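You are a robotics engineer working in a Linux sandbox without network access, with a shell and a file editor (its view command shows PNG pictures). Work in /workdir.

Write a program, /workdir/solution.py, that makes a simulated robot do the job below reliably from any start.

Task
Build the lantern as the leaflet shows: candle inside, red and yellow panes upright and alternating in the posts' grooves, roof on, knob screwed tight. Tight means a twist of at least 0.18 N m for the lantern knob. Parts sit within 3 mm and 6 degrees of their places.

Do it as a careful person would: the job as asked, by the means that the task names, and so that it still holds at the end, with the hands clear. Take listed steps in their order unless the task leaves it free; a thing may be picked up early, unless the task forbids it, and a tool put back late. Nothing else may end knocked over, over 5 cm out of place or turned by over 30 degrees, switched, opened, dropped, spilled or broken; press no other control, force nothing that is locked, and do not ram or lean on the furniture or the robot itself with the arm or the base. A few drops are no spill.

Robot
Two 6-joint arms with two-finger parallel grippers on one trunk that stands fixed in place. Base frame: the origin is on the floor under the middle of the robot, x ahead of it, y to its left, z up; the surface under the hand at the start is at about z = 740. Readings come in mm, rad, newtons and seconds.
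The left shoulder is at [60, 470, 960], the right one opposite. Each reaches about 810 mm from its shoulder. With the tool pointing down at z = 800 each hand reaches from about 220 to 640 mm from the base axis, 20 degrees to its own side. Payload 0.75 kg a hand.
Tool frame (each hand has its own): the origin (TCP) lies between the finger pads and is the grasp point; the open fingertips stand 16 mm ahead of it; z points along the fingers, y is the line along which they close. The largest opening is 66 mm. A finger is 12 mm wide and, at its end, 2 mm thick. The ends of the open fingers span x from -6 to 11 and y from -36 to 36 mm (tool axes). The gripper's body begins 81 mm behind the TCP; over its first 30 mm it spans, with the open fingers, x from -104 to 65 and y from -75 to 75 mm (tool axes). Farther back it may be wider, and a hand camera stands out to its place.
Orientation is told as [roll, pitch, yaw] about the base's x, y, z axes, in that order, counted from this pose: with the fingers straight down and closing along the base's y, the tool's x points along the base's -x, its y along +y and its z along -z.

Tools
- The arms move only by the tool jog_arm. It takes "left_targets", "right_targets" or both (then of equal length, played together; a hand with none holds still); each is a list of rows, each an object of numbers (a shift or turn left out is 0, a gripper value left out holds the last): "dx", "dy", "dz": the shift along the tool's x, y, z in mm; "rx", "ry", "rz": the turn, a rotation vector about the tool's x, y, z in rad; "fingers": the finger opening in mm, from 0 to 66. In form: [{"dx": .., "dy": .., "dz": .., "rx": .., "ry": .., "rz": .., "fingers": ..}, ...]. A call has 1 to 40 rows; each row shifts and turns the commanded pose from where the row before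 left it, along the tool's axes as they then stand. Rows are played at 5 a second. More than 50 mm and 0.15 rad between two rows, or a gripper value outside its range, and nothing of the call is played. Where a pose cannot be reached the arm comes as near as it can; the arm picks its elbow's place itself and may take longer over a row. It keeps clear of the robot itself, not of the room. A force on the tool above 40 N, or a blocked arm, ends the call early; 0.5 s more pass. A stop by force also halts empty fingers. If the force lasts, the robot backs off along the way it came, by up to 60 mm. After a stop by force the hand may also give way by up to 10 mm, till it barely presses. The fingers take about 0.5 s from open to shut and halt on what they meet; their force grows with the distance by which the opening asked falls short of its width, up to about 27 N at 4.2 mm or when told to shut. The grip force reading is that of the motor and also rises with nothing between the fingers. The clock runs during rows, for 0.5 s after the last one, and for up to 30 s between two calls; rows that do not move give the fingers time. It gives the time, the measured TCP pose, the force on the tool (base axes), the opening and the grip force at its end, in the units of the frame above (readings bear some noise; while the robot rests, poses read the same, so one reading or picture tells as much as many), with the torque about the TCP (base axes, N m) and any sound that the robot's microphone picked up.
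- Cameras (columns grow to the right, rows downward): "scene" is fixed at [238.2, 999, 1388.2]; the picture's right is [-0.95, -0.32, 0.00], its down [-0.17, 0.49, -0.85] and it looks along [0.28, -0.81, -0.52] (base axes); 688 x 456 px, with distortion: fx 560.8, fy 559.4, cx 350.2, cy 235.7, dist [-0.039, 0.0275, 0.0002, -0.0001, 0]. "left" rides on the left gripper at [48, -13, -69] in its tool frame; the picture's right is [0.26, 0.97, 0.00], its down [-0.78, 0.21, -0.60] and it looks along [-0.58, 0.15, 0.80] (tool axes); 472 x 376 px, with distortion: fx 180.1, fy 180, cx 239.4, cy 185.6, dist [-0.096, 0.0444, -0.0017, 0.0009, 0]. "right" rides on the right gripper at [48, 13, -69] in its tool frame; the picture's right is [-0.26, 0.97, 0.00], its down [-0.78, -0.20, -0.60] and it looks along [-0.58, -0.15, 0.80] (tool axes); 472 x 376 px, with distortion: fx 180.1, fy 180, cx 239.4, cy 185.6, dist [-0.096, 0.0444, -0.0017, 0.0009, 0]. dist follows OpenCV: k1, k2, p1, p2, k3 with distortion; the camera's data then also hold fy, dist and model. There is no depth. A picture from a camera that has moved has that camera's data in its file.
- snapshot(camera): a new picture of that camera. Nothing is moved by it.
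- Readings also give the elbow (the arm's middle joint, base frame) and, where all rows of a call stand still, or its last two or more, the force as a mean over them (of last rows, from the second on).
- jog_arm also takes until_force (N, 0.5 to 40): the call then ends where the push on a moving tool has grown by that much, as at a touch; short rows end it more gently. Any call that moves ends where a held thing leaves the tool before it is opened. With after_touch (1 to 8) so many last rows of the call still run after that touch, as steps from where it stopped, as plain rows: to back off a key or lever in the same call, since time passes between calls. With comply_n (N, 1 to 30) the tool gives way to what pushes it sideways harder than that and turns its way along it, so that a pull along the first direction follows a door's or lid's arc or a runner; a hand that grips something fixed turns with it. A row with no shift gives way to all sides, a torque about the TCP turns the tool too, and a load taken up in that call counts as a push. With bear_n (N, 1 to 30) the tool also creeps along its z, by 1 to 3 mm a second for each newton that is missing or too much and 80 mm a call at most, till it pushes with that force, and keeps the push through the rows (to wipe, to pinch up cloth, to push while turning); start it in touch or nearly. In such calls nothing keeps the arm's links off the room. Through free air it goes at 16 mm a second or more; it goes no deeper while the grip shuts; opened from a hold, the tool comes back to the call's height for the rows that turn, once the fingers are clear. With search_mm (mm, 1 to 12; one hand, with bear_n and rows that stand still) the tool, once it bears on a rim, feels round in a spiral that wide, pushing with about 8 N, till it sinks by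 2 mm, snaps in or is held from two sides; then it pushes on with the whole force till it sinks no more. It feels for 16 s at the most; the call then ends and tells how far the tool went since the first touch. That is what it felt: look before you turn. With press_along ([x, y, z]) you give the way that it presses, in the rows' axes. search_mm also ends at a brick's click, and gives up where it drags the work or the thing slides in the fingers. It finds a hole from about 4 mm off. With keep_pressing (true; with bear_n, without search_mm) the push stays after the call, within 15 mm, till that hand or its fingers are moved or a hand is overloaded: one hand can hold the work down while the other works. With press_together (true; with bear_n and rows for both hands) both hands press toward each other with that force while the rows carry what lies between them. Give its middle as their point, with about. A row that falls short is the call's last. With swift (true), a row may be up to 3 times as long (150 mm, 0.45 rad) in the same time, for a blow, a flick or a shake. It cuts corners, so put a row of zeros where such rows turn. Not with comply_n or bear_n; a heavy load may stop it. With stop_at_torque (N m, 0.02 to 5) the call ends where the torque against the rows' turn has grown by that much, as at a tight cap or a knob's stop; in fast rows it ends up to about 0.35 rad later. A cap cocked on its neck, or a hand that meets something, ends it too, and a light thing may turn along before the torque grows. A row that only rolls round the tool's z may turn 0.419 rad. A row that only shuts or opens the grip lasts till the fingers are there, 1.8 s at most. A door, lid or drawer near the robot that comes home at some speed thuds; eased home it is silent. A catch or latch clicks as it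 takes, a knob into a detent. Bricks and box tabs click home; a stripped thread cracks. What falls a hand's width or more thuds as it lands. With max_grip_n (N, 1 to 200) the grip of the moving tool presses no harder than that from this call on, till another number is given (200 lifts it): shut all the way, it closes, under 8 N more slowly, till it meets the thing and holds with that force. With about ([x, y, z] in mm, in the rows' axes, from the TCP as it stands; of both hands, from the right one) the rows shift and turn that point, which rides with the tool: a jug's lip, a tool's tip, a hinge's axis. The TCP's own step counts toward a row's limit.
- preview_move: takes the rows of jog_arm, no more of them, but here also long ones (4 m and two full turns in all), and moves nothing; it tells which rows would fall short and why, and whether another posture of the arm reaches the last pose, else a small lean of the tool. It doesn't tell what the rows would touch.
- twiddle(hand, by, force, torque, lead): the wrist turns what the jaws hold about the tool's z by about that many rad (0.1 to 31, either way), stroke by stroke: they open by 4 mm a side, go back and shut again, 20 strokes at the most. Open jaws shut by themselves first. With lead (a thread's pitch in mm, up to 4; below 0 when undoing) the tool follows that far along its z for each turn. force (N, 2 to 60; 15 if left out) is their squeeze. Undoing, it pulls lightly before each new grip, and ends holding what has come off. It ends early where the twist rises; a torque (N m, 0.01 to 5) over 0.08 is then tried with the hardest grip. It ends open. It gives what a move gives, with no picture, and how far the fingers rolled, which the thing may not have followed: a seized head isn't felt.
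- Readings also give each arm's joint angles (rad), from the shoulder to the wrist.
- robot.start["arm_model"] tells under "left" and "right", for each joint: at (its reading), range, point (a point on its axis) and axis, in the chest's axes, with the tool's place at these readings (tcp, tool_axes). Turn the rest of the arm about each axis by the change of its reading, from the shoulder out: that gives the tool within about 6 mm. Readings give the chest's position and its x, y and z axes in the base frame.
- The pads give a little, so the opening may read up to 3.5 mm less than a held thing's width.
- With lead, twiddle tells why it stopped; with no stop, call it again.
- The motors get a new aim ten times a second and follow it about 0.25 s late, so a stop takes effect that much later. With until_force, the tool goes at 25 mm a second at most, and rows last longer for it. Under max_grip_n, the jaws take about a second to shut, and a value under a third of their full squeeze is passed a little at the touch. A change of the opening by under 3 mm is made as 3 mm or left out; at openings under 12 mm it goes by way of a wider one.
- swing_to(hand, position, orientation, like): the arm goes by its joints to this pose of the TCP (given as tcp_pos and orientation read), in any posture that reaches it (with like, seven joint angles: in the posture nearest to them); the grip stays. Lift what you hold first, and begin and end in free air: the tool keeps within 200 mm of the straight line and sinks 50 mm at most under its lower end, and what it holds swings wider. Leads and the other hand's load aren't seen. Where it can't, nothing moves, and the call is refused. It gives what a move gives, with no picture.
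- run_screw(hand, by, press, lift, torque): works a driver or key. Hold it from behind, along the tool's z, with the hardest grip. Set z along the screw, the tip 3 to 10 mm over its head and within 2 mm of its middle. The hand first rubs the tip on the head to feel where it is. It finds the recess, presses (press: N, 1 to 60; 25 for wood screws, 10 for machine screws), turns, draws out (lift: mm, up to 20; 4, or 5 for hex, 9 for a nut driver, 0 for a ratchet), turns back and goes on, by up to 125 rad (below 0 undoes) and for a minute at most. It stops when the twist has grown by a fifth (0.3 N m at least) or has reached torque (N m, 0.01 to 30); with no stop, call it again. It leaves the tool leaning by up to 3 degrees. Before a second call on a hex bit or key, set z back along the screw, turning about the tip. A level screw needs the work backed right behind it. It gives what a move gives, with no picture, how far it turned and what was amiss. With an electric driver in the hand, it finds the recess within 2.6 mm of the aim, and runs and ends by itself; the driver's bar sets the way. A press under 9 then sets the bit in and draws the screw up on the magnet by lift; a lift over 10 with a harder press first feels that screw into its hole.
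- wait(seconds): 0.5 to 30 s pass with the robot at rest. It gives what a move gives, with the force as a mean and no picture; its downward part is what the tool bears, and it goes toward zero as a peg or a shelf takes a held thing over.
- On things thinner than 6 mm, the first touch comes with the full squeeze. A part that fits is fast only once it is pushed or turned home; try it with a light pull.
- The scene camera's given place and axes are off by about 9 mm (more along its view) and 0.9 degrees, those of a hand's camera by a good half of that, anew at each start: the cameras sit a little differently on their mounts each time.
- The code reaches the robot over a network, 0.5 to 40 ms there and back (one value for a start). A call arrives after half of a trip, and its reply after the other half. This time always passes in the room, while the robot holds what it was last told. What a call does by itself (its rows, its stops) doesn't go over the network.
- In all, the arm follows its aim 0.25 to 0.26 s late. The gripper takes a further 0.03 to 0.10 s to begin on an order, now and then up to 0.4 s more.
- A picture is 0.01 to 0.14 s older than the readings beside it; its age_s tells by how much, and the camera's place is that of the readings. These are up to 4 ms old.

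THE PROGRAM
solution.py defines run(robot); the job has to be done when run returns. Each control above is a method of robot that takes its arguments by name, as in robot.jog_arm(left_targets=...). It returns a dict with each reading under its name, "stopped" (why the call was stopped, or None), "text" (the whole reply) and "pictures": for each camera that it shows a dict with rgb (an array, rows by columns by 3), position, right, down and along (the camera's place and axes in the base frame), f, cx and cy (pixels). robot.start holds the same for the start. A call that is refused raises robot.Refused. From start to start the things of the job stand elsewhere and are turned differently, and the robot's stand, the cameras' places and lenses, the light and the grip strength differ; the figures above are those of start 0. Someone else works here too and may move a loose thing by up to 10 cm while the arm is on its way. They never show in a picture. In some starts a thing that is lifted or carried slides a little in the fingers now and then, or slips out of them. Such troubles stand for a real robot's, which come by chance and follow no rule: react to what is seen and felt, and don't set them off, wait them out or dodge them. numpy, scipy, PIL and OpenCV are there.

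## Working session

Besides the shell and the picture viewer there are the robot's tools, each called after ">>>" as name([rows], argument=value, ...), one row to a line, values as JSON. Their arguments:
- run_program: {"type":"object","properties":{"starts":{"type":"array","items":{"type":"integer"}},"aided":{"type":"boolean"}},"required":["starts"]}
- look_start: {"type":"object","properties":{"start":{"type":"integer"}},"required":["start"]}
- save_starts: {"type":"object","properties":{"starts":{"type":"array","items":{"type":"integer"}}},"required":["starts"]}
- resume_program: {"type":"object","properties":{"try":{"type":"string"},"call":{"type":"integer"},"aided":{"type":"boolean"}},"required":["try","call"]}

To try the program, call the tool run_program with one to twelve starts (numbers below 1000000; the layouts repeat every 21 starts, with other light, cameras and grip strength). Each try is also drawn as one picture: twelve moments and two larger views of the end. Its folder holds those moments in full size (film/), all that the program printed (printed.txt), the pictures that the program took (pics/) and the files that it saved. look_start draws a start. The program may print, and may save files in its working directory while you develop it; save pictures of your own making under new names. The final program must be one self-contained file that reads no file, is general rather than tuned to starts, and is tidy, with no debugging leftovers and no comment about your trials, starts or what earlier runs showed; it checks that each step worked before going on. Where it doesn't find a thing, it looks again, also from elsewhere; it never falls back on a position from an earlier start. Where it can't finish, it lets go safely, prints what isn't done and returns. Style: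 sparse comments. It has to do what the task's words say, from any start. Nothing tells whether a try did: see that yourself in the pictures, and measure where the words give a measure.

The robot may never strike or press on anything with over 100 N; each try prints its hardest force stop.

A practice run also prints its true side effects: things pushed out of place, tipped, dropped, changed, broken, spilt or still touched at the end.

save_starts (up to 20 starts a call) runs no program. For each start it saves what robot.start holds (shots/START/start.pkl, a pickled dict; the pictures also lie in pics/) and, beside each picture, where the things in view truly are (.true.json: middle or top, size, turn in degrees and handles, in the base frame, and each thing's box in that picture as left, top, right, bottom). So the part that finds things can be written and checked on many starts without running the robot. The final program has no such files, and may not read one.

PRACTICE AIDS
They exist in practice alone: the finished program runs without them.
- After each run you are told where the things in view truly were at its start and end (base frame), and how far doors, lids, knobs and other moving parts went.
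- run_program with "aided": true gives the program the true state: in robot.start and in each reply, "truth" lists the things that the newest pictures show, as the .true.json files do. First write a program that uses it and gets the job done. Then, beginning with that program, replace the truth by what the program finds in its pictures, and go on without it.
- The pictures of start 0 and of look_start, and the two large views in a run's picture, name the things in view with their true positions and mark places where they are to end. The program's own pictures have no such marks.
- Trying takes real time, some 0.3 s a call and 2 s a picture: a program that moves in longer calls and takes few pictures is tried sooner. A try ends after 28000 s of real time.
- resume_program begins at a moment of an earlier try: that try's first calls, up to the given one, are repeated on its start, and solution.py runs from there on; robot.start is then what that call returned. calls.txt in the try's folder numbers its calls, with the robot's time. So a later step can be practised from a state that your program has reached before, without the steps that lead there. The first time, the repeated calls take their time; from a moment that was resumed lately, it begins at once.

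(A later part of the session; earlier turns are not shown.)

```bash
cd /workdir && cat src/d_arm.py src/e_space.py
```

```text
# ---------------------------------------------------------------- the arms

UPPER_ARM, FOREARM, HAND = np.array([59.55, 0, 300.0]), 300.0, 199.7
FRICTION = np.array([3.3, 11, 7, 1.5, 1.5, 5]) * 1e-3
JITTER = np.array([1.2, 1.5, 1.8, 2.5, 2.5, 2.5]) * 1e-3
LOW = np.array([-3.0, -1.7, .3, -3.0, .1, -2.95])
HIGH = np.array([3.0, 1.205, 2.9, 3.0, 2.14, 2.95])
PINCH = np.array([3.5, 0, 10])


def within_limits(q):
    return ((q > LOW) & (q < HIGH)).all()


def balls(lo, hi, r):
    """Rows of x, y, z and radius that fill a box."""
    counts = np.ceil((np.subtract(hi, lo) - 2 * r) / (1.4 * r) - .01).astype(int) + 1
    X = grid(*[np.linspace(a + r, b - r, n) if n > 1 else [(a + b) / 2] for a, b, n in zip(lo, hi, counts)])
    return np.c_[X, np.full(len(X), r)]


def finger_balls(z):
    x0, x1, y0, y1 = (np.interp(z, (-85, -48, -14, 16), v) for v in (
        (-26, -26, -12, -1.4), (36, 26, 14.4, 8.5), (0, 5, 3, 0), (26, 31, 14.8, 2.4)))
    r = (y1 - y0) / 2
    return [(x, y0 + r, z, r) for x in np.linspace(x0 + r, x1 - r, 3)]


FINGER_BALLS = np.vstack([finger_balls(z) for z in (14.5, 9, 2, -7, -18, -31, -46, -66)])
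HAND_BALLS = np.vstack([
    balls((-31, -78, -103), (38, 78, -78), 12.5), balls((-36, -30, -205), (33, 30, -100), 30),
    balls((-109, -27, -138), (-50, 27, -78), 14), balls((34, -26, -90), (68, 26, -59), 12), (0, 0, -HAND, 48)])


def hand_balls(opening):
    finger = FINGER_BALLS + [0, opening / 2, 0, 0]
    return np.vstack([finger, finger * [1, -1, 1, 1], HAND_BALLS])


class Camera:
    """A camera on a hand or in the room, with the unknown error of its mount."""

    def __init__(self, belief, name, arm, told, sigma):
        self.belief, self.name, self.arm, self.mount = belief, name, arm, told
        belief.reset(name + ' camera', sigma)

    def pose(self):
        d = self.belief[self.name + ' camera']
        T = self.mount @ tf(d[:3], mat(d[3:]))
        return T if self.arm is None else self.arm.pose() @ T

    def names(self):
        return [self.name + ' camera'] + ([] if self.arm is None else self.arm.names())


class Arm:
    """One arm. Joint vectors are readings; poses are true ones, as far as the belief knows them."""

    def __init__(self, robot, belief, name):
        self.robot, self.belief, self.name = robot, belief, name
        self.side = 1 if name == 'left' else -1
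        self.signs = np.array([-self.side, 1, 1, -self.side, 1, -self.side])
        model, chest = robot.start['arm_model'][name], robot.start['chest position']
        self.shoulder = np.round(np.add(model['point'][1], chest))
        belief.reset(name + ' zeros', [.02, .012, .012, .06, .05, .06])
        belief.reset(name + ' stand', [9, 7, 4, .004, .004])
        self.command, self.adrift, self.lag, self.way = None, True, np.zeros((2, 6)), np.zeros(6)
        self.read(robot.start)
        told = View(robot.start['pictures'][name]).told
        self.camera = Camera(belief, name, self, inv(self.chain(self.q)) @ told, [4, 4, 8, .008, .008, .008])
        self.tips = {side: Body(belief, f'{name} finger {side}', FINGERTIPS[side]) for side in (1, -1)}

    def chain(self, q):
        upper = rz(q[0]) @ ry(q[1])
        fore = upper @ ry(q[2])
        R = fore @ rz(q[3]) @ ry(q[4]) @ rz(q[5])
        return tf(self.shoulder + upper @ UPPER_ARM + fore[:, 2] * FOREARM + R[:, 2] * HAND, R)

    def unchain(self, T):
        """The joint angles for a tool pose, or a stack of them, with the elbow up; NaN out of reach."""
        x, y, z = (T[..., :3, 3] - T[..., :3, 2] * HAND - self.shoulder).T
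        upper, crook = norm(UPPER_ARM), np.arctan2(UPPER_ARM[0], UPPER_ARM[2])
        cos = (x * x + y * y + z * z - upper ** 2 - FOREARM ** 2) / (2 * upper * FOREARM)
        bend, pan = np.arccos(np.where(cos > 1, np.nan, cos)), np.arctan2(y, x)
        slant = np.arctan2(np.hypot(x, y), z) + np.arctan2(upper * np.sin(bend), FOREARM + upper * np.cos(bend))
        X, Y, Z = T[..., 0, :3].T, T[..., 1, :3].T, T[..., 2, :3].T
        X, Y = X * np.cos(pan) + Y * np.sin(pan), Y * np.cos(pan) - X * np.sin(pan)
        X, Z = X * np.cos(slant) - Z * np.sin(slant), Z * np.cos(slant) + X * np.sin(slant)
        return np.array([pan, slant - bend - crook, bend + crook, np.arctan2(Y[2], X[2]),
                         np.arctan2(np.hypot(X[2], Y[2]), Z[2]), np.arctan2(Z[1], -Z[0])]).T

    def stand(self):
        d = self.belief[self.name + ' stand']
        return tf(self.shoulder + d[:3], rx(d[3]) @ ry(d[4])) @ tf(-self.shoulder)

    def pose_at(self, q):
        return self.stand() @ self.chain(q + self.belief[self.name + ' zeros'] + self.belief[self.name + ' jitter'])

    def pose(self):
        return self.pose_at(self.q)

    def names(self):
        return [self.name + part for part in (' zeros', ' stand', ' jitter')]

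    def solve(self, T):
        """The readings at which the tool truly has the pose T."""
        return self.unchain(inv(self.stand()) @ T) - self.belief[self.name + ' zeros'] - self.belief[self.name + ' jitter']

    def joints_for(self, T):
        q = self.solve(T)
        if not within_limits(q):
            raise Trouble(f'the {self.name} arm cannot reach a pose')
        return q

    def balls(self, q, T, opening, load=()):
        """The arm as balls in the room, with the points of a load given in the tool's frame."""
        B = np.vstack([hand_balls(opening), np.c_[np.reshape(load, (-1, 3)), np.zeros(len(load))]])
        elbow = self.shoulder + rz(q[0]) @ ry(q[1]) @ UPPER_ARM
        links = np.vstack([np.linspace(self.shoulder, elbow, 6), np.linspace(elbow, apply(T, (0, 0, -HAND)), 8)[1:-1]])
        return np.vstack([np.c_[apply(T, B[:, :3]), B[:, 3]], np.c_[links, np.full(len(links), 45)]])

    def read(self, reply):
        q = np.array(reply[self.name + '_joint angles'], float)[[0, 1, 3, 4, 5, 6]] * self.signs
        roll, pitch, yaw = reply[self.name + '_orientation']
        other = self.unchain(tf(reply[self.name + '_tcp_pos'], rz(yaw) @ ry(pitch) @ rx(roll) @ DOWN))
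        self.q = (q + other) / 2 if np.abs(other - q).max() < .008 else q
        self.opening = reply[self.name + '_grip_width']
        self.squeeze = reply[self.name + '_grip_force']
        self.reply = reply
        self.belief.reset(self.name + ' jitter', JITTER)

    def sag(self, q):
        """How far each joint's aim has to lead for the arm's own weight."""
        upper, fore = np.sin(q[1] + .2), np.sin(q[1] + q[2])
        forearm = rz(q[0]) @ ry(q[1] + q[2])
        load = np.cross(self.chain(q)[:3, 2], -UP)
        pitch, roll, wrist = load @ forearm[:, 1], load @ forearm[:, 2], load @ (forearm @ rz(q[3]))[:, 1]
        return -1e-3 * np.array([0, 14 * upper + 8 * fore + 3 * pitch, 13 * fore + 2 * pitch, 6 * roll, 6 * wrist, 0])

    def aim_for(self, q, way):
        lag = np.where(way > 0, self.lag[0], np.where(way < 0, self.lag[1], self.lag.mean(0)))
        return q + self.sag(q) + way * FRICTION + lag

    def take_over(self):
        """Gives the arm an aim that is known, close to where it stands."""
        self.command, self.adrift = self.q + self.sag(self.q), False
        T = self.chain(self.command)
        like = np.insert(self.command * self.signs, 2, 0)
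        self.read(self.robot.swing_to(
            hand=self.name, position=T[:3, 3].tolist(), like=like.tolist(),
            orientation=Rotation.from_matrix(T[:3, :3] @ DOWN).as_euler('xyz').tolist()))

    def send(self, aims, fingers=None, **options):
        """Plays a list of joint aims. Returns why it was stopped, if it was."""
        if self.command is None:
            self.take_over()
        rows, last = [], self.command
        for aim in aims:
            A, B = self.chain(last), self.chain(aim)
            d = twist(A, B)
            count = int(max(norm(d[:3]) / 46, norm(d[3:]) / .14)) + 1
            for k in range(count):
                step = inv(self.chain(last + (aim - last) * k / count)) @ self.chain(last + (aim - last) * (k + 1) / count)
                rows.append(dict(zip(('dx', 'dy', 'dz', 'rx', 'ry', 'rz'), np.r_[step[:3, 3], rv(step[:3, :3])].tolist())))
            last = aim
        if fingers is not None:
            rows[0]['fingers'] = float(fingers)
        self.command = last
        return self.play(rows, **options)

    def play(self, rows, **options):
        for k in range(0, len(rows), 40):
            reply = self.robot.jog_arm(**{self.name + '_targets': rows[k:k + 40]}, **options)
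            self.read(reply)
            if reply['stopped'] or 'out of reach' in reply['text']:
                self.command, self.adrift = self.aim_for(self.q, self.way), True
                return reply['stopped'] or 'out of reach'
        return None

    def roll(self, angle, step, **options):
        """Turns the hand about its own axis and nothing else."""
        count = int(abs(angle) / step) + 1
        self.command = self.command + [0, 0, 0, 0, 0, angle]
        self.way[5] = np.sign(angle)
        return self.play([{'rz': float(angle / count)}] * count, **options)

    def follow(self, path, fingers=None, learn=.3, **options):
        """Goes through a list of joint vectors, one a row, leading each joint by its friction."""
        aims, last, way = [], self.q, np.zeros(6)
        for k, q in enumerate(path):
            ahead = path[min(k + 1, len(path) - 1)] - last
            moving = np.abs(ahead) > 1.2e-3
            way = np.where(moving, np.sign(ahead), way)
            last = np.where(moving, q, last)
            aims.append(self.aim_for(q, way))
        start, self.way = self.q, way
        stopped = self.send(aims, fingers, **options)
        if learn and not stopped:
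            miss = np.clip(path[-1] - self.q, -.01, .01) * (np.abs(self.q - start) > 3e-3)
            self.lag += learn * miss * np.array([way > 0, way < 0])
        return stopped

    def move(self, poses, step=30, **options):
        """Goes straight from pose to pose, slowing down at the last."""
        line = [self.pose()]
        for T in poses:
            start, d = line[-1], twist(line[-1], T)
            count = int(max(norm(d[:3]) / step, norm(d[3:]) / .13)) + 1
            line += [between(start, T, (k + 1) / count) for k in range(count)]
        line[-1:] = [between(*line[-2:], share) for share in (.7, .92, 1)]
        path = self.joints_for(np.array(line[1:]))
        if np.abs(np.diff([self.q, *path], axis=0)).max() > .6:
            raise Trouble(f'the wrist of the {self.name} arm would flip')
        return self.follow(path, **options)

    def settle(self, T, point=(0, 0, 0), within=1.0, tries=5, height=2.0):
        """Nudges the tool until its point lies within so many mm, sideways, of where the pose T has it."""
        goal = self.joints_for(T)
        for _ in range(tries):
            miss = apply(self.pose_at(goal), point) - apply(self.pose(), point)
            gap = goal - self.q
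            if norm(miss[:2]) < within and abs(miss[2]) < height and np.abs(gap).max() < .012:
                return True
            way = np.sign(gap) * (np.abs(gap) > np.array([1, 2, 2.5, 1.5, 2, 5]) * 1e-3)
            aim = np.where(way == 0, self.command,
                           np.where(way == self.way, self.command + .8 * gap, self.aim_for(goal - .2 * gap, way)))
            self.way = np.where(way == 0, self.way, way)
            if self.send([aim]):
                break
        return False

    def grip(self, opening, force=200):
        if self.command is None:
            self.take_over()
        return self.send([self.command] * 3, opening, max_grip_n=force)
# ---------------------------------------------------------------- keeping clear

def strain(q):
    """How awkward a posture is: stretched out, or near a wrist's limit or dead point."""
    _, shoulder, elbow, swivel, pitch, roll = q.T
    excess = [shoulder - .9, 8 * (shoulder - 1.11), .95 - elbow, .7 - pitch, 3 * (.35 - pitch), pitch - 1.65, abs(roll) - 2.5]
    cost = ((np.maximum(excess, 0) / .3) ** 2).sum(0)
    fine = ((q > [-2, -1.5, .45, -2.4, .2, -2.82]) & (q < [2, 1.175, 2.75, 2.4, 2, 2.82])).all(-1)
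    return np.where(fine, cost + (swivel / 1.8) ** 2 + (roll / 4) ** 2, np.inf)


def station(T):
    """A tool pose as the wrist's place and three angles."""
    return np.r_[apply(T, (0, 0, -HAND)), lean_of(T)]


def station_pose(s):
    return leaning(s[:3], *s[3:]) @ lift(HAND)


def steps(a, b):
    return np.linspace(a, b, int(np.abs((b - a) / [.04, .04, .05, .08, .08, .12]).max()) + 2)[1:]


class Space:
    """The things round one arm, as they stand now."""

    def __init__(self, cell, arm, ignore=(), alone=False):
        self.arm = arm
        wall = np.array([[-1, 0, 0], UP]), np.array([-240, TABLE_Z + ROD_TOP] if cell.span is None else [-cell.wall(), 1150])
        planes = [(UP[None], np.array([TABLE_Z])), wall]
        planes += [(solid.normals, solid.offsets) for solid in STAND.solids]
        other = cell.other(arm)
        for body in cell.placed():
            T = body.pose()
            if body.root().holder is not arm and body.root() not in ignore and body not in ignore:
                for solid in body.shape.solids:
                    normals = solid.normals @ T[:3, :3].T
                    planes.append((normals, solid.offsets + normals @ T[:3, 3]))
        self.normals, self.offsets = (np.concatenate(v) for v in zip(*planes))
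        self.starts = np.cumsum([0] + [len(offsets) for _, offsets in planes[:-1]])
        self.other = None if alone else other.balls(other.q, other.pose(), other.opening)

    def gaps(self, B):
        gaps = np.maximum.reduceat(self.normals @ B[:, :3].T - self.offsets[:, None], self.starts).min(0)
        if self.other is not None:
            gaps = np.minimum(gaps, (cdist(B[:, :3], self.other[:, :3]) - self.other[:, 3]).min(1))
        return gaps - B[:, 3]

    def tightness(self, postures, poses, opening, wish=14):
        room = np.inf
        for q, T in zip(postures, poses):
            B = self.arm.balls(q, T, opening)
            gaps = self.gaps(B)
            if gaps.min() < .5:
                return np.inf
            room = min(room, gaps[B[:, 3] > 8].min())
        return (1.5 * max(1 - room / wish, 0)) ** 2

    def ranked(self, ways, opening, extra=0.0, limit=np.inf):
        """Yields (cost, index), easiest first, for those ways (a few poses each) that the hand can pass."""
        postures = self.arm.solve(ways.reshape(-1, 4, 4))
        costs = strain(postures).reshape(ways.shape[:2]).max(1) + extra
        postures = postures.reshape(*ways.shape[:2], 6)
        smooth = np.abs(np.diff(postures, axis=1)).max((1, 2)) < 1.2
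        queue = sorted((costs[k], k, False) for k in np.flatnonzero(smooth & (costs < limit)))
        while queue and queue[0][0] < limit:
            cost, k, checked = heappop(queue)
            if checked:
                yield cost, k
            else:
                heappush(queue, (cost + self.tightness(postures[k], ways[k], opening), k, True))


class Route:
    """The search for a free way between two postures. On a level way the tool keeps its tilt."""

    def __init__(self, space, opening, load, level=False):
        self.space, self.arm, self.opening, self.load, self.level = space, space.arm, opening, load, level

    def balls(self, q):
        return self.arm.balls(q, self.arm.pose_at(q), self.opening, self.load)

    def room(self, q):
        return self.space.gaps(self.balls(q)).min()

    def free(self, way, *ends):
        """Whether the way gains room as it leaves its ends, and keeps it."""
        ends = [(self.balls(q), self.room(q)) for q in ends]
        for q in [*way[::4], *way]:
            B = self.balls(q)
            due = min(14, *[room - 1.5 + .15 * norm(B[:, :3] - end[:, :3]).max() for end, room in ends])
            if self.space.gaps(B).min() < due:
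                return False
        return True

    def rungs_above(self, q, longest):
        """Postures a little higher than q, the best first; drawn inward where the arm's reach ends."""
        s = station(self.arm.pose_at(q))
        out = s[:3] - self.arm.shoulder + 20 * UP
        for side in [np.zeros(2), *ring(8, 8)]:
            xy = (out[:2] + side) * min(np.sqrt(longest ** 2 - out[2] ** 2) / norm(out[:2] + side), 1)
            exact = self.arm.solve(station_pose(np.r_[self.arm.shoulder + [*xy, out[2]], s[3:]]))
            rung = np.clip(exact, LOW + .02, HIGH - .02)
            if np.abs(rung - q).max() < .5 and not (self.level and norm(rung - exact) > 0):
                yield rung, .1 * norm(side)
        if not self.level:
            for bend in (0, .04):
                yield q + [0, -.035 - bend / 2, bend, 0, 0, 0], 1.0

    def ladder(self, q):
        """Postures above one another that give way to things, and the heights of their wrists."""
        wrist = station(self.arm.pose_at(q))[:3] - self.arm.shoulder
        rungs, heights, least = [q], [wrist[2]], min(self.room(q) - 1.5, 6)
        while heights[-1] < 400 and len(rungs) < 40:
            most, best = least, None
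            for q, cost in self.rungs_above(rungs[-1], max(585, norm(wrist))):
                room = min(self.room(q), self.room((q + rungs[-1]) / 2) + 1, 16) - cost
                if room > most:
                    most, best = room, q
                if most >= 15:
                    break
            if best is None:
                break
            rungs.append(best)
            heights.append(max(heights[-1], station(self.arm.pose_at(best))[2] - self.arm.shoulder[2]))
        return rungs, heights

    def bridge(self, a, b, detour):
        if not self.level:
            middle = np.clip((a + b) / 2 + detour * [.2, .2, .25, .5, .4, .3], LOW + .15, HIGH - .15)
            return np.vstack([steps(a, middle), steps(middle, b)])
        A, B = station(self.arm.pose_at(a)), station(self.arm.pose_at(b))
        B[3] = A[3] + min(wrap(B[3] - A[3]) + np.array([-2, 0, 2]) * np.pi,
                          key=lambda spin: abs(spin + (b - a) @ [-1, 0, 0, .5, 0, 1]))
        t = np.linspace(0, 1, int(norm((B - A) / [15, 15, 15, .05, .05, .05])) + 8)[1:, None]
        S = A + t * (B - A) + np.sin(np.pi * t) * detour * [70, 70, 0, .5, 0, 0]
        way = self.arm.solve(np.array([station_pose(s) for s in S]))
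        return way if within_limits(way) and np.abs(np.diff([a, *way, b], axis=0)).max() < .3 else None

    def find(self, start, goal, attempts):
        (up, ups), (down, downs) = self.ladder(start), self.ladder(goal)
        rng, floor = np.random.default_rng(0), max(ups[0], downs[0])
        heights = [-np.inf, min(ups[0], downs[0]) + 60, *np.arange(floor, max(ups[-1], downs[-1]) + 40, 40)]
        for attempt in range(attempts):
            height = heights[attempt % len(heights)]
            i, j = min(np.searchsorted(ups, height), len(up) - 1), min(np.searchsorted(downs, height), len(down) - 1)
            bridge = self.bridge(up[i], down[j], rng.normal(0, min(attempt // len(heights) / 4, 1.3), 6))
            if bridge is not None and self.free(bridge, up[i], down[j]):
                return np.array([*up[:i + 1], *bridge, *down[:j][::-1]])
        return None

    def pace(self, way):
        """Spreads a way over rows, slower near things and at its ends."""
        B = np.array([self.balls(q) for q in way])
        length = norm(np.diff(B[..., :3], axis=0)).max(1)
        gone = np.cumsum(length) - length / 2
        room = np.array([self.space.gaps(b).min() for b in B])
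        speed = np.minimum(.4 * (room[1:] + room[:-1]), 8 + .5 * np.minimum(2 * gone, length.sum() - gone))
        rows = np.maximum(length / np.clip(speed, 9, 25 if self.level else 46), norm(np.diff(way, axis=0)) / .14)
        clock = np.r_[0, np.cumsum(rows + 1e-6)]
        return np.array([np.interp(np.linspace(0, clock[-1], int(clock[-1]) + 2)[1:], clock, q) for q in way.T]).T
```

```bash
cd /workdir && cat src/f_cell.py src/f_find.py
```

```text
# ---------------------------------------------------------------- the work place

ON_TABLE = np.array([1, 1, 0, 0, 0, .007])
IN_HAND = np.array([.8, .15, .8, .005, .02, .01])
SEATED = np.array([.2, .2, .2, .006, .006, .015])


class Cell:
    """The robot and everything on the table."""

    def __init__(self, robot):
        self.robot, self.belief = robot, Belief()
        self.left, self.right = self.arms = [Arm(robot, self.belief, name) for name in ('left', 'right')]
        told = View(robot.start['pictures']['scene']).told
        self.scene = Camera(self.belief, 'scene', None, told, [7, 7, 12, .014, .014, .014])
        self.bodies, self.span, self.tried = [], None, []
        self.base, self.roof = self.body('base', BASE), self.body('roof', ROOF)
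        self.candle, self.knob = self.body('candle', CANDLE), self.body('knob', KNOB)
        self.post_rack, self.pane_rack = self.body('post rack', POST_RACK), self.body('pane rack', PANE_RACK)
        self.posts = [self.body(f'post {k}', POST) for k in range(6)]
        self.panes = [self.body(f'pane {k}', PANES[ANY]) for k in range(6)]
        for post, (x, y) in zip(self.posts, grid((25, -25), (-55, 0, 55))):
            post.put(self.post_rack, tf((x, y, 22)), [.2, .2, 0, .005, .005, .02])
        for pane, (y, x) in zip(self.panes, grid((-32, 32), (-93, 0, 93))):
            pane.put(self.pane_rack, tf((x, y, 8), rx(.052)), [.4, .3, 0, .012, .002, .005])

    def body(self, name, shape):
        self.bodies.append(Body(self.belief, name, shape))
        return self.bodies[-1]

    def placed(self):
        return [b for b in self.bodies if b.root().seat is not None]

    def other(self, arm):
        return self.right if arm is self.left else self.left

    def held(self, arm):
        return next((b for b in self.bodies if b.holder is arm), None)

    def bulk(self, body, frame):
        """The points of a thing and of what it bears, in a frame."""
        return np.vstack([np.zeros((0, 3))] + [apply(inv(frame) @ b.pose(), b.shape.points)
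                                               for b in self.placed() if body in (b, b.root())])

    @contextmanager
    def supposing(self, places):
        """Lets things be elsewhere for a while: places maps each to its (holder, seat)."""
        before = {body: (body.holder, body.seat) for body in places}
        try:
            for body, (holder, seat) in places.items():
                body.holder, body.seat = holder, seat @ inv(body.local()) @ body.seat
            yield
        finally:
            for body, (holder, seat) in before.items():
                body.holder, body.seat = holder, seat

    def wall(self):
        """Behind the parts stand the leaflet and the stores."""
        return self.span[1, 0] + 60

    def floor_gaps(self, points, ignore):
        """How far points on the table are from the things that stand on it."""
        gaps = np.full(points.shape[:-1], 500.0)
        for body in self.placed():
            if body.holder is None and body not in ignore:
                sides = ConvexHull(apply(body.pose(), body.shape.corners)[:, :2]).equations
                gaps = np.minimum(gaps, (points @ sides[:, :2].T + sides[:, 2]).max(-1))
        return gaps

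    def picture(self, camera):
        view = View(self.robot.snapshot(camera=camera.name)['pictures'][camera.name])
        view.camera, view.reading, view.T = camera, camera.arm and camera.arm.reply, camera.pose()
        return view

    def mask_hands(self, view):
        for arm in self.arms:
            if arm is view.camera.arm:
                view.hide([(FINGERS[side], arm.pose() @ tf((0, side * arm.opening / 2, 0))) for side in (1, -1)])
            else:
                view.hide_balls(arm.balls(arm.q, arm.pose(), arm.opening))

    def find_fingers(self, arm, view):
        for side, tip in arm.tips.items():
            tip.put(arm, tf((0, side * arm.opening / 2, 0)), [0, .1, 0, 0, 0, 0])
        absorb(self.belief, view, arm.camera, arm.tips.values(), [])

    def take_in(self, view, bodies=None):
        """Learns from a picture, which may be an earlier one."""
        arm = view.camera.arm
        now = arm and arm.reply
        if view.reading is not now:
            arm.read(view.reading)
        absorb(self.belief, view, view.camera, self.placed() if bodies is None else bodies, self.placed())
        if view.reading is not now:
            arm.read(now)
        return view

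    def look(self, arm, bodies=None, fingers=False):
        view = self.picture(arm.camera)
        if fingers:
            self.find_fingers(arm, view)
        self.mask_hands(view)
        self.belief.loosen(arm.name + ' zeros', [3e-4] * 6)
        return self.take_in(view, bodies)

    def look_around(self, bodies=None):
        view = self.picture(self.scene)
        self.mask_hands(view)
        return self.take_in(view, bodies)

    def doubt(self, body, scale=1.0):
        """Allows for the thing having shifted since it was last seen."""
        root = body.root()
        if root.holder is None:
            root.loosen(ON_TABLE * scale, tf(root.middle()))
        else:
            root.loosen(IN_HAND * scale, root.holder.pose() @ tf(PINCH))

    def sight(self, arm, *bodies):
        for body in bodies:
            self.doubt(body)
        return self.look(arm)

    def park(self, arm):
        T = leaning((330, arm.side * 520, 1050), 0, 0)
        if norm(arm.pose()[:3, 3] - T[:3, 3]) > 40:
            self.go(arm, T, make_way=False)

    def go(self, arm, T, opening=None, level=False, make_way=True):
        load = self.bulk(self.held(arm), arm.pose())
        route, goal = Route(Space(self, arm), max(opening or 0, arm.opening), load, level), arm.joints_for(T)
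        way = route.find(arm.q, goal, 40 if make_way else 300) if route.room(goal) > 0 or not make_way else None
        if way is not None:
            return self.moved(arm, arm.follow(route.pace(way), opening))
        if not make_way:
            raise Trouble(f'the {arm.name} arm finds no free way')
        if self.held(self.other(arm)) is None:
            self.park(self.other(arm))
        self.go(arm, T, opening, level, False)

    def move(self, arm, *poses, step=15, learn=.3):
        self.moved(arm, arm.move(poses, step, learn=learn))

    def moved(self, arm, stopped):
        if stopped:
            raise Trouble(f'the {arm.name} arm was stopped: {stopped}')
# ---------------------------------------------------------------- finding things on the table

CELL = 4.0
MAP_X, MAP_Y = np.arange(230, 900, CELL), np.arange(-760, 860, CELL)
MAP = grid(MAP_X, MAP_Y).reshape(len(MAP_X), -1, 2)
OUTLOOKS = ((400, 430, 1070, 0, .1), (380, 170, 1060, 0, 0), (490, 140, 1040, -.5, .3), (460, 330, 1040, -1.4, 0),
            (570, 300, 1030, -2.7, -.5), (440, 230, 1030, 1.1, 0))
GLANCES = np.array([leaning((0, 0, 0), heading, tilt) @ tf((15, side, -distance)) for heading, tilt, side, distance
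                    in grid(circle(12), (0, -.35, .35, -.7, .7, -1, 1), (0, -110, 110), (190, 250, 330))])


class Lost(Trouble):
    """A thing is not where it was."""

    def __init__(self, body):
        super().__init__(f'the {body.name} is not where it was')
        body.missing = True


def lying(shape):
    T = turn(ry(np.pi / 2)) @ tf(-shape.middle)
    return lift(-apply(T, shape.corners)[:, 2].min()) @ T


def spun(yaws, T=np.eye(4)):
    return [turn(rz(yaw)) @ T for yaw in yaws]


# For each shape: the colours that give it away, and the ways in which it can rest on the table.
FACING = np.linspace(-1.3, 1.3, 17)
SIGNS = {
    BASE: ([WOOD], spun(circle(6) / 6)),
    ROOF: ([RED], spun(circle(6) / 6)),
    POST_RACK: ([PINE], spun(np.pi + FACING)),
    PANE_RACK: ([PINE], spun(FACING - np.pi / 2)),
    CANDLE: ([GOLD, GREY], spun([0])),
    KNOB: ([GOLD], spun([0]) + spun(circle(12), lying(KNOB))),
}


def chroma(rgb):
    rgb = np.asarray(rgb, np.float32)
    return (rgb - rgb.mean(-1, keepdims=True)) / (rgb.sum(-1, keepdims=True) + .1)


def likeness(rgb, colour):
    if colour == GREY:
        return np.clip((.85 - rgb.max(-1)) / .3, 0, 1)
    seen, due = chroma(rgb), chroma(colour)
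    along = seen @ unit(due).astype(np.float32)
    return np.clip((along / norm(due) - .4) / .35, 0, 1) * np.clip((along / (norm(seen) + 1e-6) - .9) / .06, 0, 1)


def covered(view, scene):
    mask = np.zeros(view.free.shape, np.uint8)
    for shape, T in scene:
        for solid in shape.solids:
            uv = view.project(apply(T, solid.corners))
            if np.abs(uv).max() < 2000:
                cv2.fillConvexPoly(mask, cv2.convexHull(np.round(uv).astype(np.int32)), 1)
    return cv2.dilate(mask, np.ones((5, 5))) > 0


def colour_map(views, colour, height, scene):
    """How much each cell of the table, at a height over it, shows a colour that the scene does not explain."""
    X = np.dstack([MAP, np.full(MAP.shape[:2], TABLE_Z + height)])
    total = np.zeros((*MAP.shape[:2], 2))
    for view in views:
        free = view.free & ~covered(view, scene)
        uv = view.project(X)
        weight = view.sees(uv) * np.minimum(500 / norm(X - view.T[:3, 3]), 1.3) ** 2
        total += sample(np.dstack([likeness(view.img, colour) * free, free]).astype(np.float32), uv) * weight[..., None]
    return (total[..., 0] / np.maximum(total[..., 1], .5)).astype(np.float32)


def stencil(points):
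    """A filter for the colour map that answers to a patch of this outline with none of its colour around."""
    size = int(norm(points).max() / CELL) + 6
    inside = np.zeros((2 * size + 1,) * 2, np.uint8)
    cv2.fillConvexPoly(inside, cv2.convexHull(np.round(points[:, ::-1] / CELL + size).astype(np.int32)), 1)
    rim = cv2.dilate(inside, np.ones((11, 11))) - cv2.dilate(inside, np.ones((3, 3)))
    return (inside / inside.sum() - rim / rim.sum()).astype(np.float32)


def guesses(views, shape, colour, scene, allowed):
    """Yields (strength, rough poses) for each place at which the colour hints at the shape."""
    rests = SIGNS[shape][1]
    corners = np.vstack([solid.corners for solid in shape.solids if solid.colour == colour])
    patches = [apply(rest, corners) for rest in rests]
    colours = colour_map(views, colour, patches[0][:, 2].mean(), scene)
    heat = np.array([cv2.filter2D(colours, -1, stencil(patch[:, :2] - patch[:, :2].mean(0)), borderType=cv2.BORDER_CONSTANT)
                     for patch in patches]) * allowed
    least = max(.25 * heat.max(), .15) if shape.radius > 80 else .04
    for _ in range(3 if shape.radius > 80 else 8):
        best, i, j = np.unravel_index(heat.argmax(), heat.shape)
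        here = heat[:, i, j].copy()
        if here[best] < least:
            return
        yield here[best], [tf((*(MAP[i, j] - patches[k][:, :2].mean(0)), TABLE_Z)) @ rests[k]
                           for k in np.argsort(-here)[:3 if shape.radius > 80 else 24] if here[k] > .6 * here[best]]
        heat[:, norm(MAP - MAP[i, j]) < max(.4 * shape.radius, 24)] = 0


def align(views, group, T, scene, shift, spin, lean):
    """Slides and turns some (shape, seat) on the table from T to where their edges show best: (score, pose)."""
    pivot, members = apply(T, group[0][0].middle), [(shape, T @ seat) for shape, seat in group]
    outlines = [(view, Outline(view, *member, [m for m in members if m is not member] + scene), member[1])
                for view in views for member in members]
    parts = [(view, outline, twist_slopes(view, M, outline.X, pivot)) for view, outline, M in outlines if len(outline) > 3]
    if not parts:
        return 0.0, T
    score, d = search(parts, np.diag([shift, shift, 150 * lean, lean, lean, spin]) ** 2, .4 if lean else .2)
    points = sum(len(outline) for _, outline, _ in parts)
    return score * points / (points + group[0][0].radius / 4), tf(pivot + d[:3], rz(d[5])) @ tf(-pivot) @ T


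class Lookout(Cell):
    def scene_without(self, body):
        return [(b.shape, b.pose()) for b in self.placed() if body not in (b, b.root())]

    def spot(self, views, body, near=None, radius=150, shunned=(), lean=0.0):
        """The (score, pose) at which a thing, with all that it bears, shows best on the table."""
        group = [(body.shape, np.eye(4))] + [(b.shape, b.local()) for b in self.bodies if b.holder is body]
        scene, found = self.scene_without(body), [(0.0, None)]
        allowed = np.minimum(*(norm(MAP - arm.shoulder[:2]) for arm in self.arms)) < 830
        allowed &= self.floor_gaps(MAP, [body]) > 0
        for place in shunned:
            allowed &= norm(MAP - place[:2]) > 25
        if near is not None:
            allowed &= norm(MAP - near[:2]) < radius
        for colour in SIGNS[body.shape][0]:
            for strength, poses in guesses(views, body.shape, colour, scene, allowed):
                X = apply(poses[0], body.shape.points)
                best = sorted(views, key=lambda v: -v.sees(v.project(X)).mean() * v.f[0] / norm(X[0] - v.T[:3, 3]))[:3]
                tries = sorted((align(best, group, T, scene, 5 + body.shape.radius / 20, .12, lean) for T in poses), key=first)
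                score, T = max((align(best, group, T, scene, 2.5, .06, lean) for _, T in tries[-2:]), key=first)
                found.append((score * (1 if body.shape is CANDLE else min(strength / .5, 1) ** .5), T))
        print('    spot', body.name, ' '.join(f'{s:.2f}@{T[:2, 3].round()}' for s, T in sorted(found[1:], key=first)[::-1][:3]))  #dev
        return max(found, key=first)

    def pin(self, view, body, T, shift):
        """Takes T for the place of a thing if the picture bears it out."""
        body.put(None, T)
        body.loosen([shift, shift, 0, 0, 0, .08], tf(body.middle()))
        self.take_in(view, [b for b in self.placed() if b is body or b.holder is body is not self.pane_rack])
        body.missing = not body.seen(.5)
        return not body.missing

    def glance(self, point, body=None):
        """Looks at a point from a place where nothing is in the way; each call for it takes another one."""
        options = []
        for arm in self.arms:
            poses = tf(point) @ GLANCES
            postures = arm.solve(poses)
            costs = (strain(postures) + norm(GLANCES[:, :3, 3]) / 100 + np.abs(postures - arm.q).max(1) / 3
                     + 3 * (self.held(arm) is not None) + np.where(poses[:, 2, 3] < TABLE_Z + 220, np.inf, 0))
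            for place in self.tried:
                costs += 3 * (norm(poses[:, :3, 3] - place) < 90)
            options += [(costs[k], arm, poses[k], postures[k]) for k in np.flatnonzero(costs < np.inf)]
        spaces, best = {arm: Space(self, arm, alone=True) for arm in self.arms}, (np.inf,)
        targets = point + grid(*[(-15, 15)] * 2, (0,))
        for cost, arm, T, q in sorted(options, key=first):
            if cost >= best[0]:
                break
            held, move = self.held(arm), T @ inv(arm.pose())
            if spaces[arm].gaps(arm.balls(q, T, arm.opening, self.bulk(held, arm.pose()))).min() > 20:
                scene = [(b.shape, move @ b.pose() if b.root() is held else b.pose())
                         for b in self.placed() if body not in (b, b.root())]
                eye = apply(move, arm.camera.pose()[:3, 3])
                best = min(best, (cost + 6 * (cast(scene, eye, targets - eye)[0] < .97).mean(), arm, T), key=first)
        if best[0] == np.inf:
            return self.look_around()
        _, arm, T = best
        self.tried.append(T[:3, 3])
        self.go(arm, T, None if self.held(arm) else 50, level=self.held(arm) in (self.base, self.roof))
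        return self.look(arm, [b for b in self.placed() if body not in (b, b.root())])

    def find(self, body, views=()):
        """Looks for a thing on the table, from more and more places, and checks each find from close by."""
        near = None if body.seat is None else body.middle()
        places = grid((380, 520, 660), np.arange(-540, 700, 200), (TABLE_Z,))
        if near is not None:
            near[2] = TABLE_Z
            places = [near, near, *sorted(places, key=lambda place: norm(place - near))[:8]]
        views, shunned, self.tried = list(views), [], []
        for place in [None] * 3 * bool(views) + list(places):
            if place is not None:
                views.append(self.glance(place, body))
            score, T = self.spot(views, body, shunned=shunned)
            if score > .3:
                middle = apply(T, body.shape.middle)
                body.put(None, T)
                self.tried = []
                view = self.glance(middle, body)
                score, T = self.spot([view], body, middle, 50)
                if score > .42 and self.pin(view, body, T, 3):
                    return
                shunned.append(middle)
        raise Trouble(f'the {body.name} cannot be found')

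    def tell_colours(self, views):
        """The three reddest panes are the red ones."""
        def redness(pane):
            X, seen = apply(pane.pose(), grid((-22, 0, 22), (0,), (30, 60, 95))), []
            for view in views:
                eye, uv = view.T[:3, 3], view.project(X)
                clear = view.sees(uv) & (cast([(p.shape, p.pose()) for p in self.panes if p is not pane], eye, X - eye)[0] > 9)
                rgb = sample(view.img, uv)[:, None].reshape(-1, 3)[clear & (np.abs(unit(X - eye) @ pane.pose()[:3, 1]) > .3)]
                seen += list(1 - rgb[:, 1] / np.maximum(rgb[:, 0], .05))
            return np.median(seen) if seen else .4

        print('    redness', np.round([redness(p) for p in self.panes], 2))  #dev
        for k, pane in enumerate(sorted(self.panes, key=redness)):
            pane.shape = PANES[YELLOW if k < 3 else RED]

    def outlooks(self):
        views = []
        for arm in self.arms:
            self.park(self.other(arm))
            for x, y, z, heading, tilt in OUTLOOKS:
                self.go(arm, leaning((x, arm.side * y, z), arm.side * heading, tilt), 36)
                views.append(self.look(arm, [], fingers=True))
        self.park(self.right)
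        return views + [self.look_around([])]

    def survey(self):
        """Finds all things, and with them the errors of the arms and cameras."""
        views, large = self.outlooks(), [self.base, self.post_rack, self.roof, self.pane_rack]
        for body in large:
            for view in views:
                self.take_in(view, [])
            finds = sorted(((*self.spot([view], body, lean=.03), view) for view in views[:-1]), key=first)[::-1]
            if not any(self.pin(view, body, T, 30) for score, T, view in finds[:3] if score > .3):
                body.seat = None
        counts = dict.fromkeys(large, 0)
        for view in sorted(views, key=lambda view: -len(view.outlines)):
            self.take_in(view, [b for b in self.placed() if b not in self.panes])
            for body in large:
                counts[body] += body.seen(.5, 30)
        print('    counts', list(counts.values()))  #dev
        for body in large:
            if counts[body] < 2:
                body.seat = None
        for body in [*large, self.knob, self.candle]:
            if body.seat is None:
                self.find(body, views)
        self.tell_colours(views)
        X = np.vstack([apply(b.pose(), b.shape.corners) for b in self.bodies])[:, :2]
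        self.span = np.array([X.min(0), X.max(0)])
```

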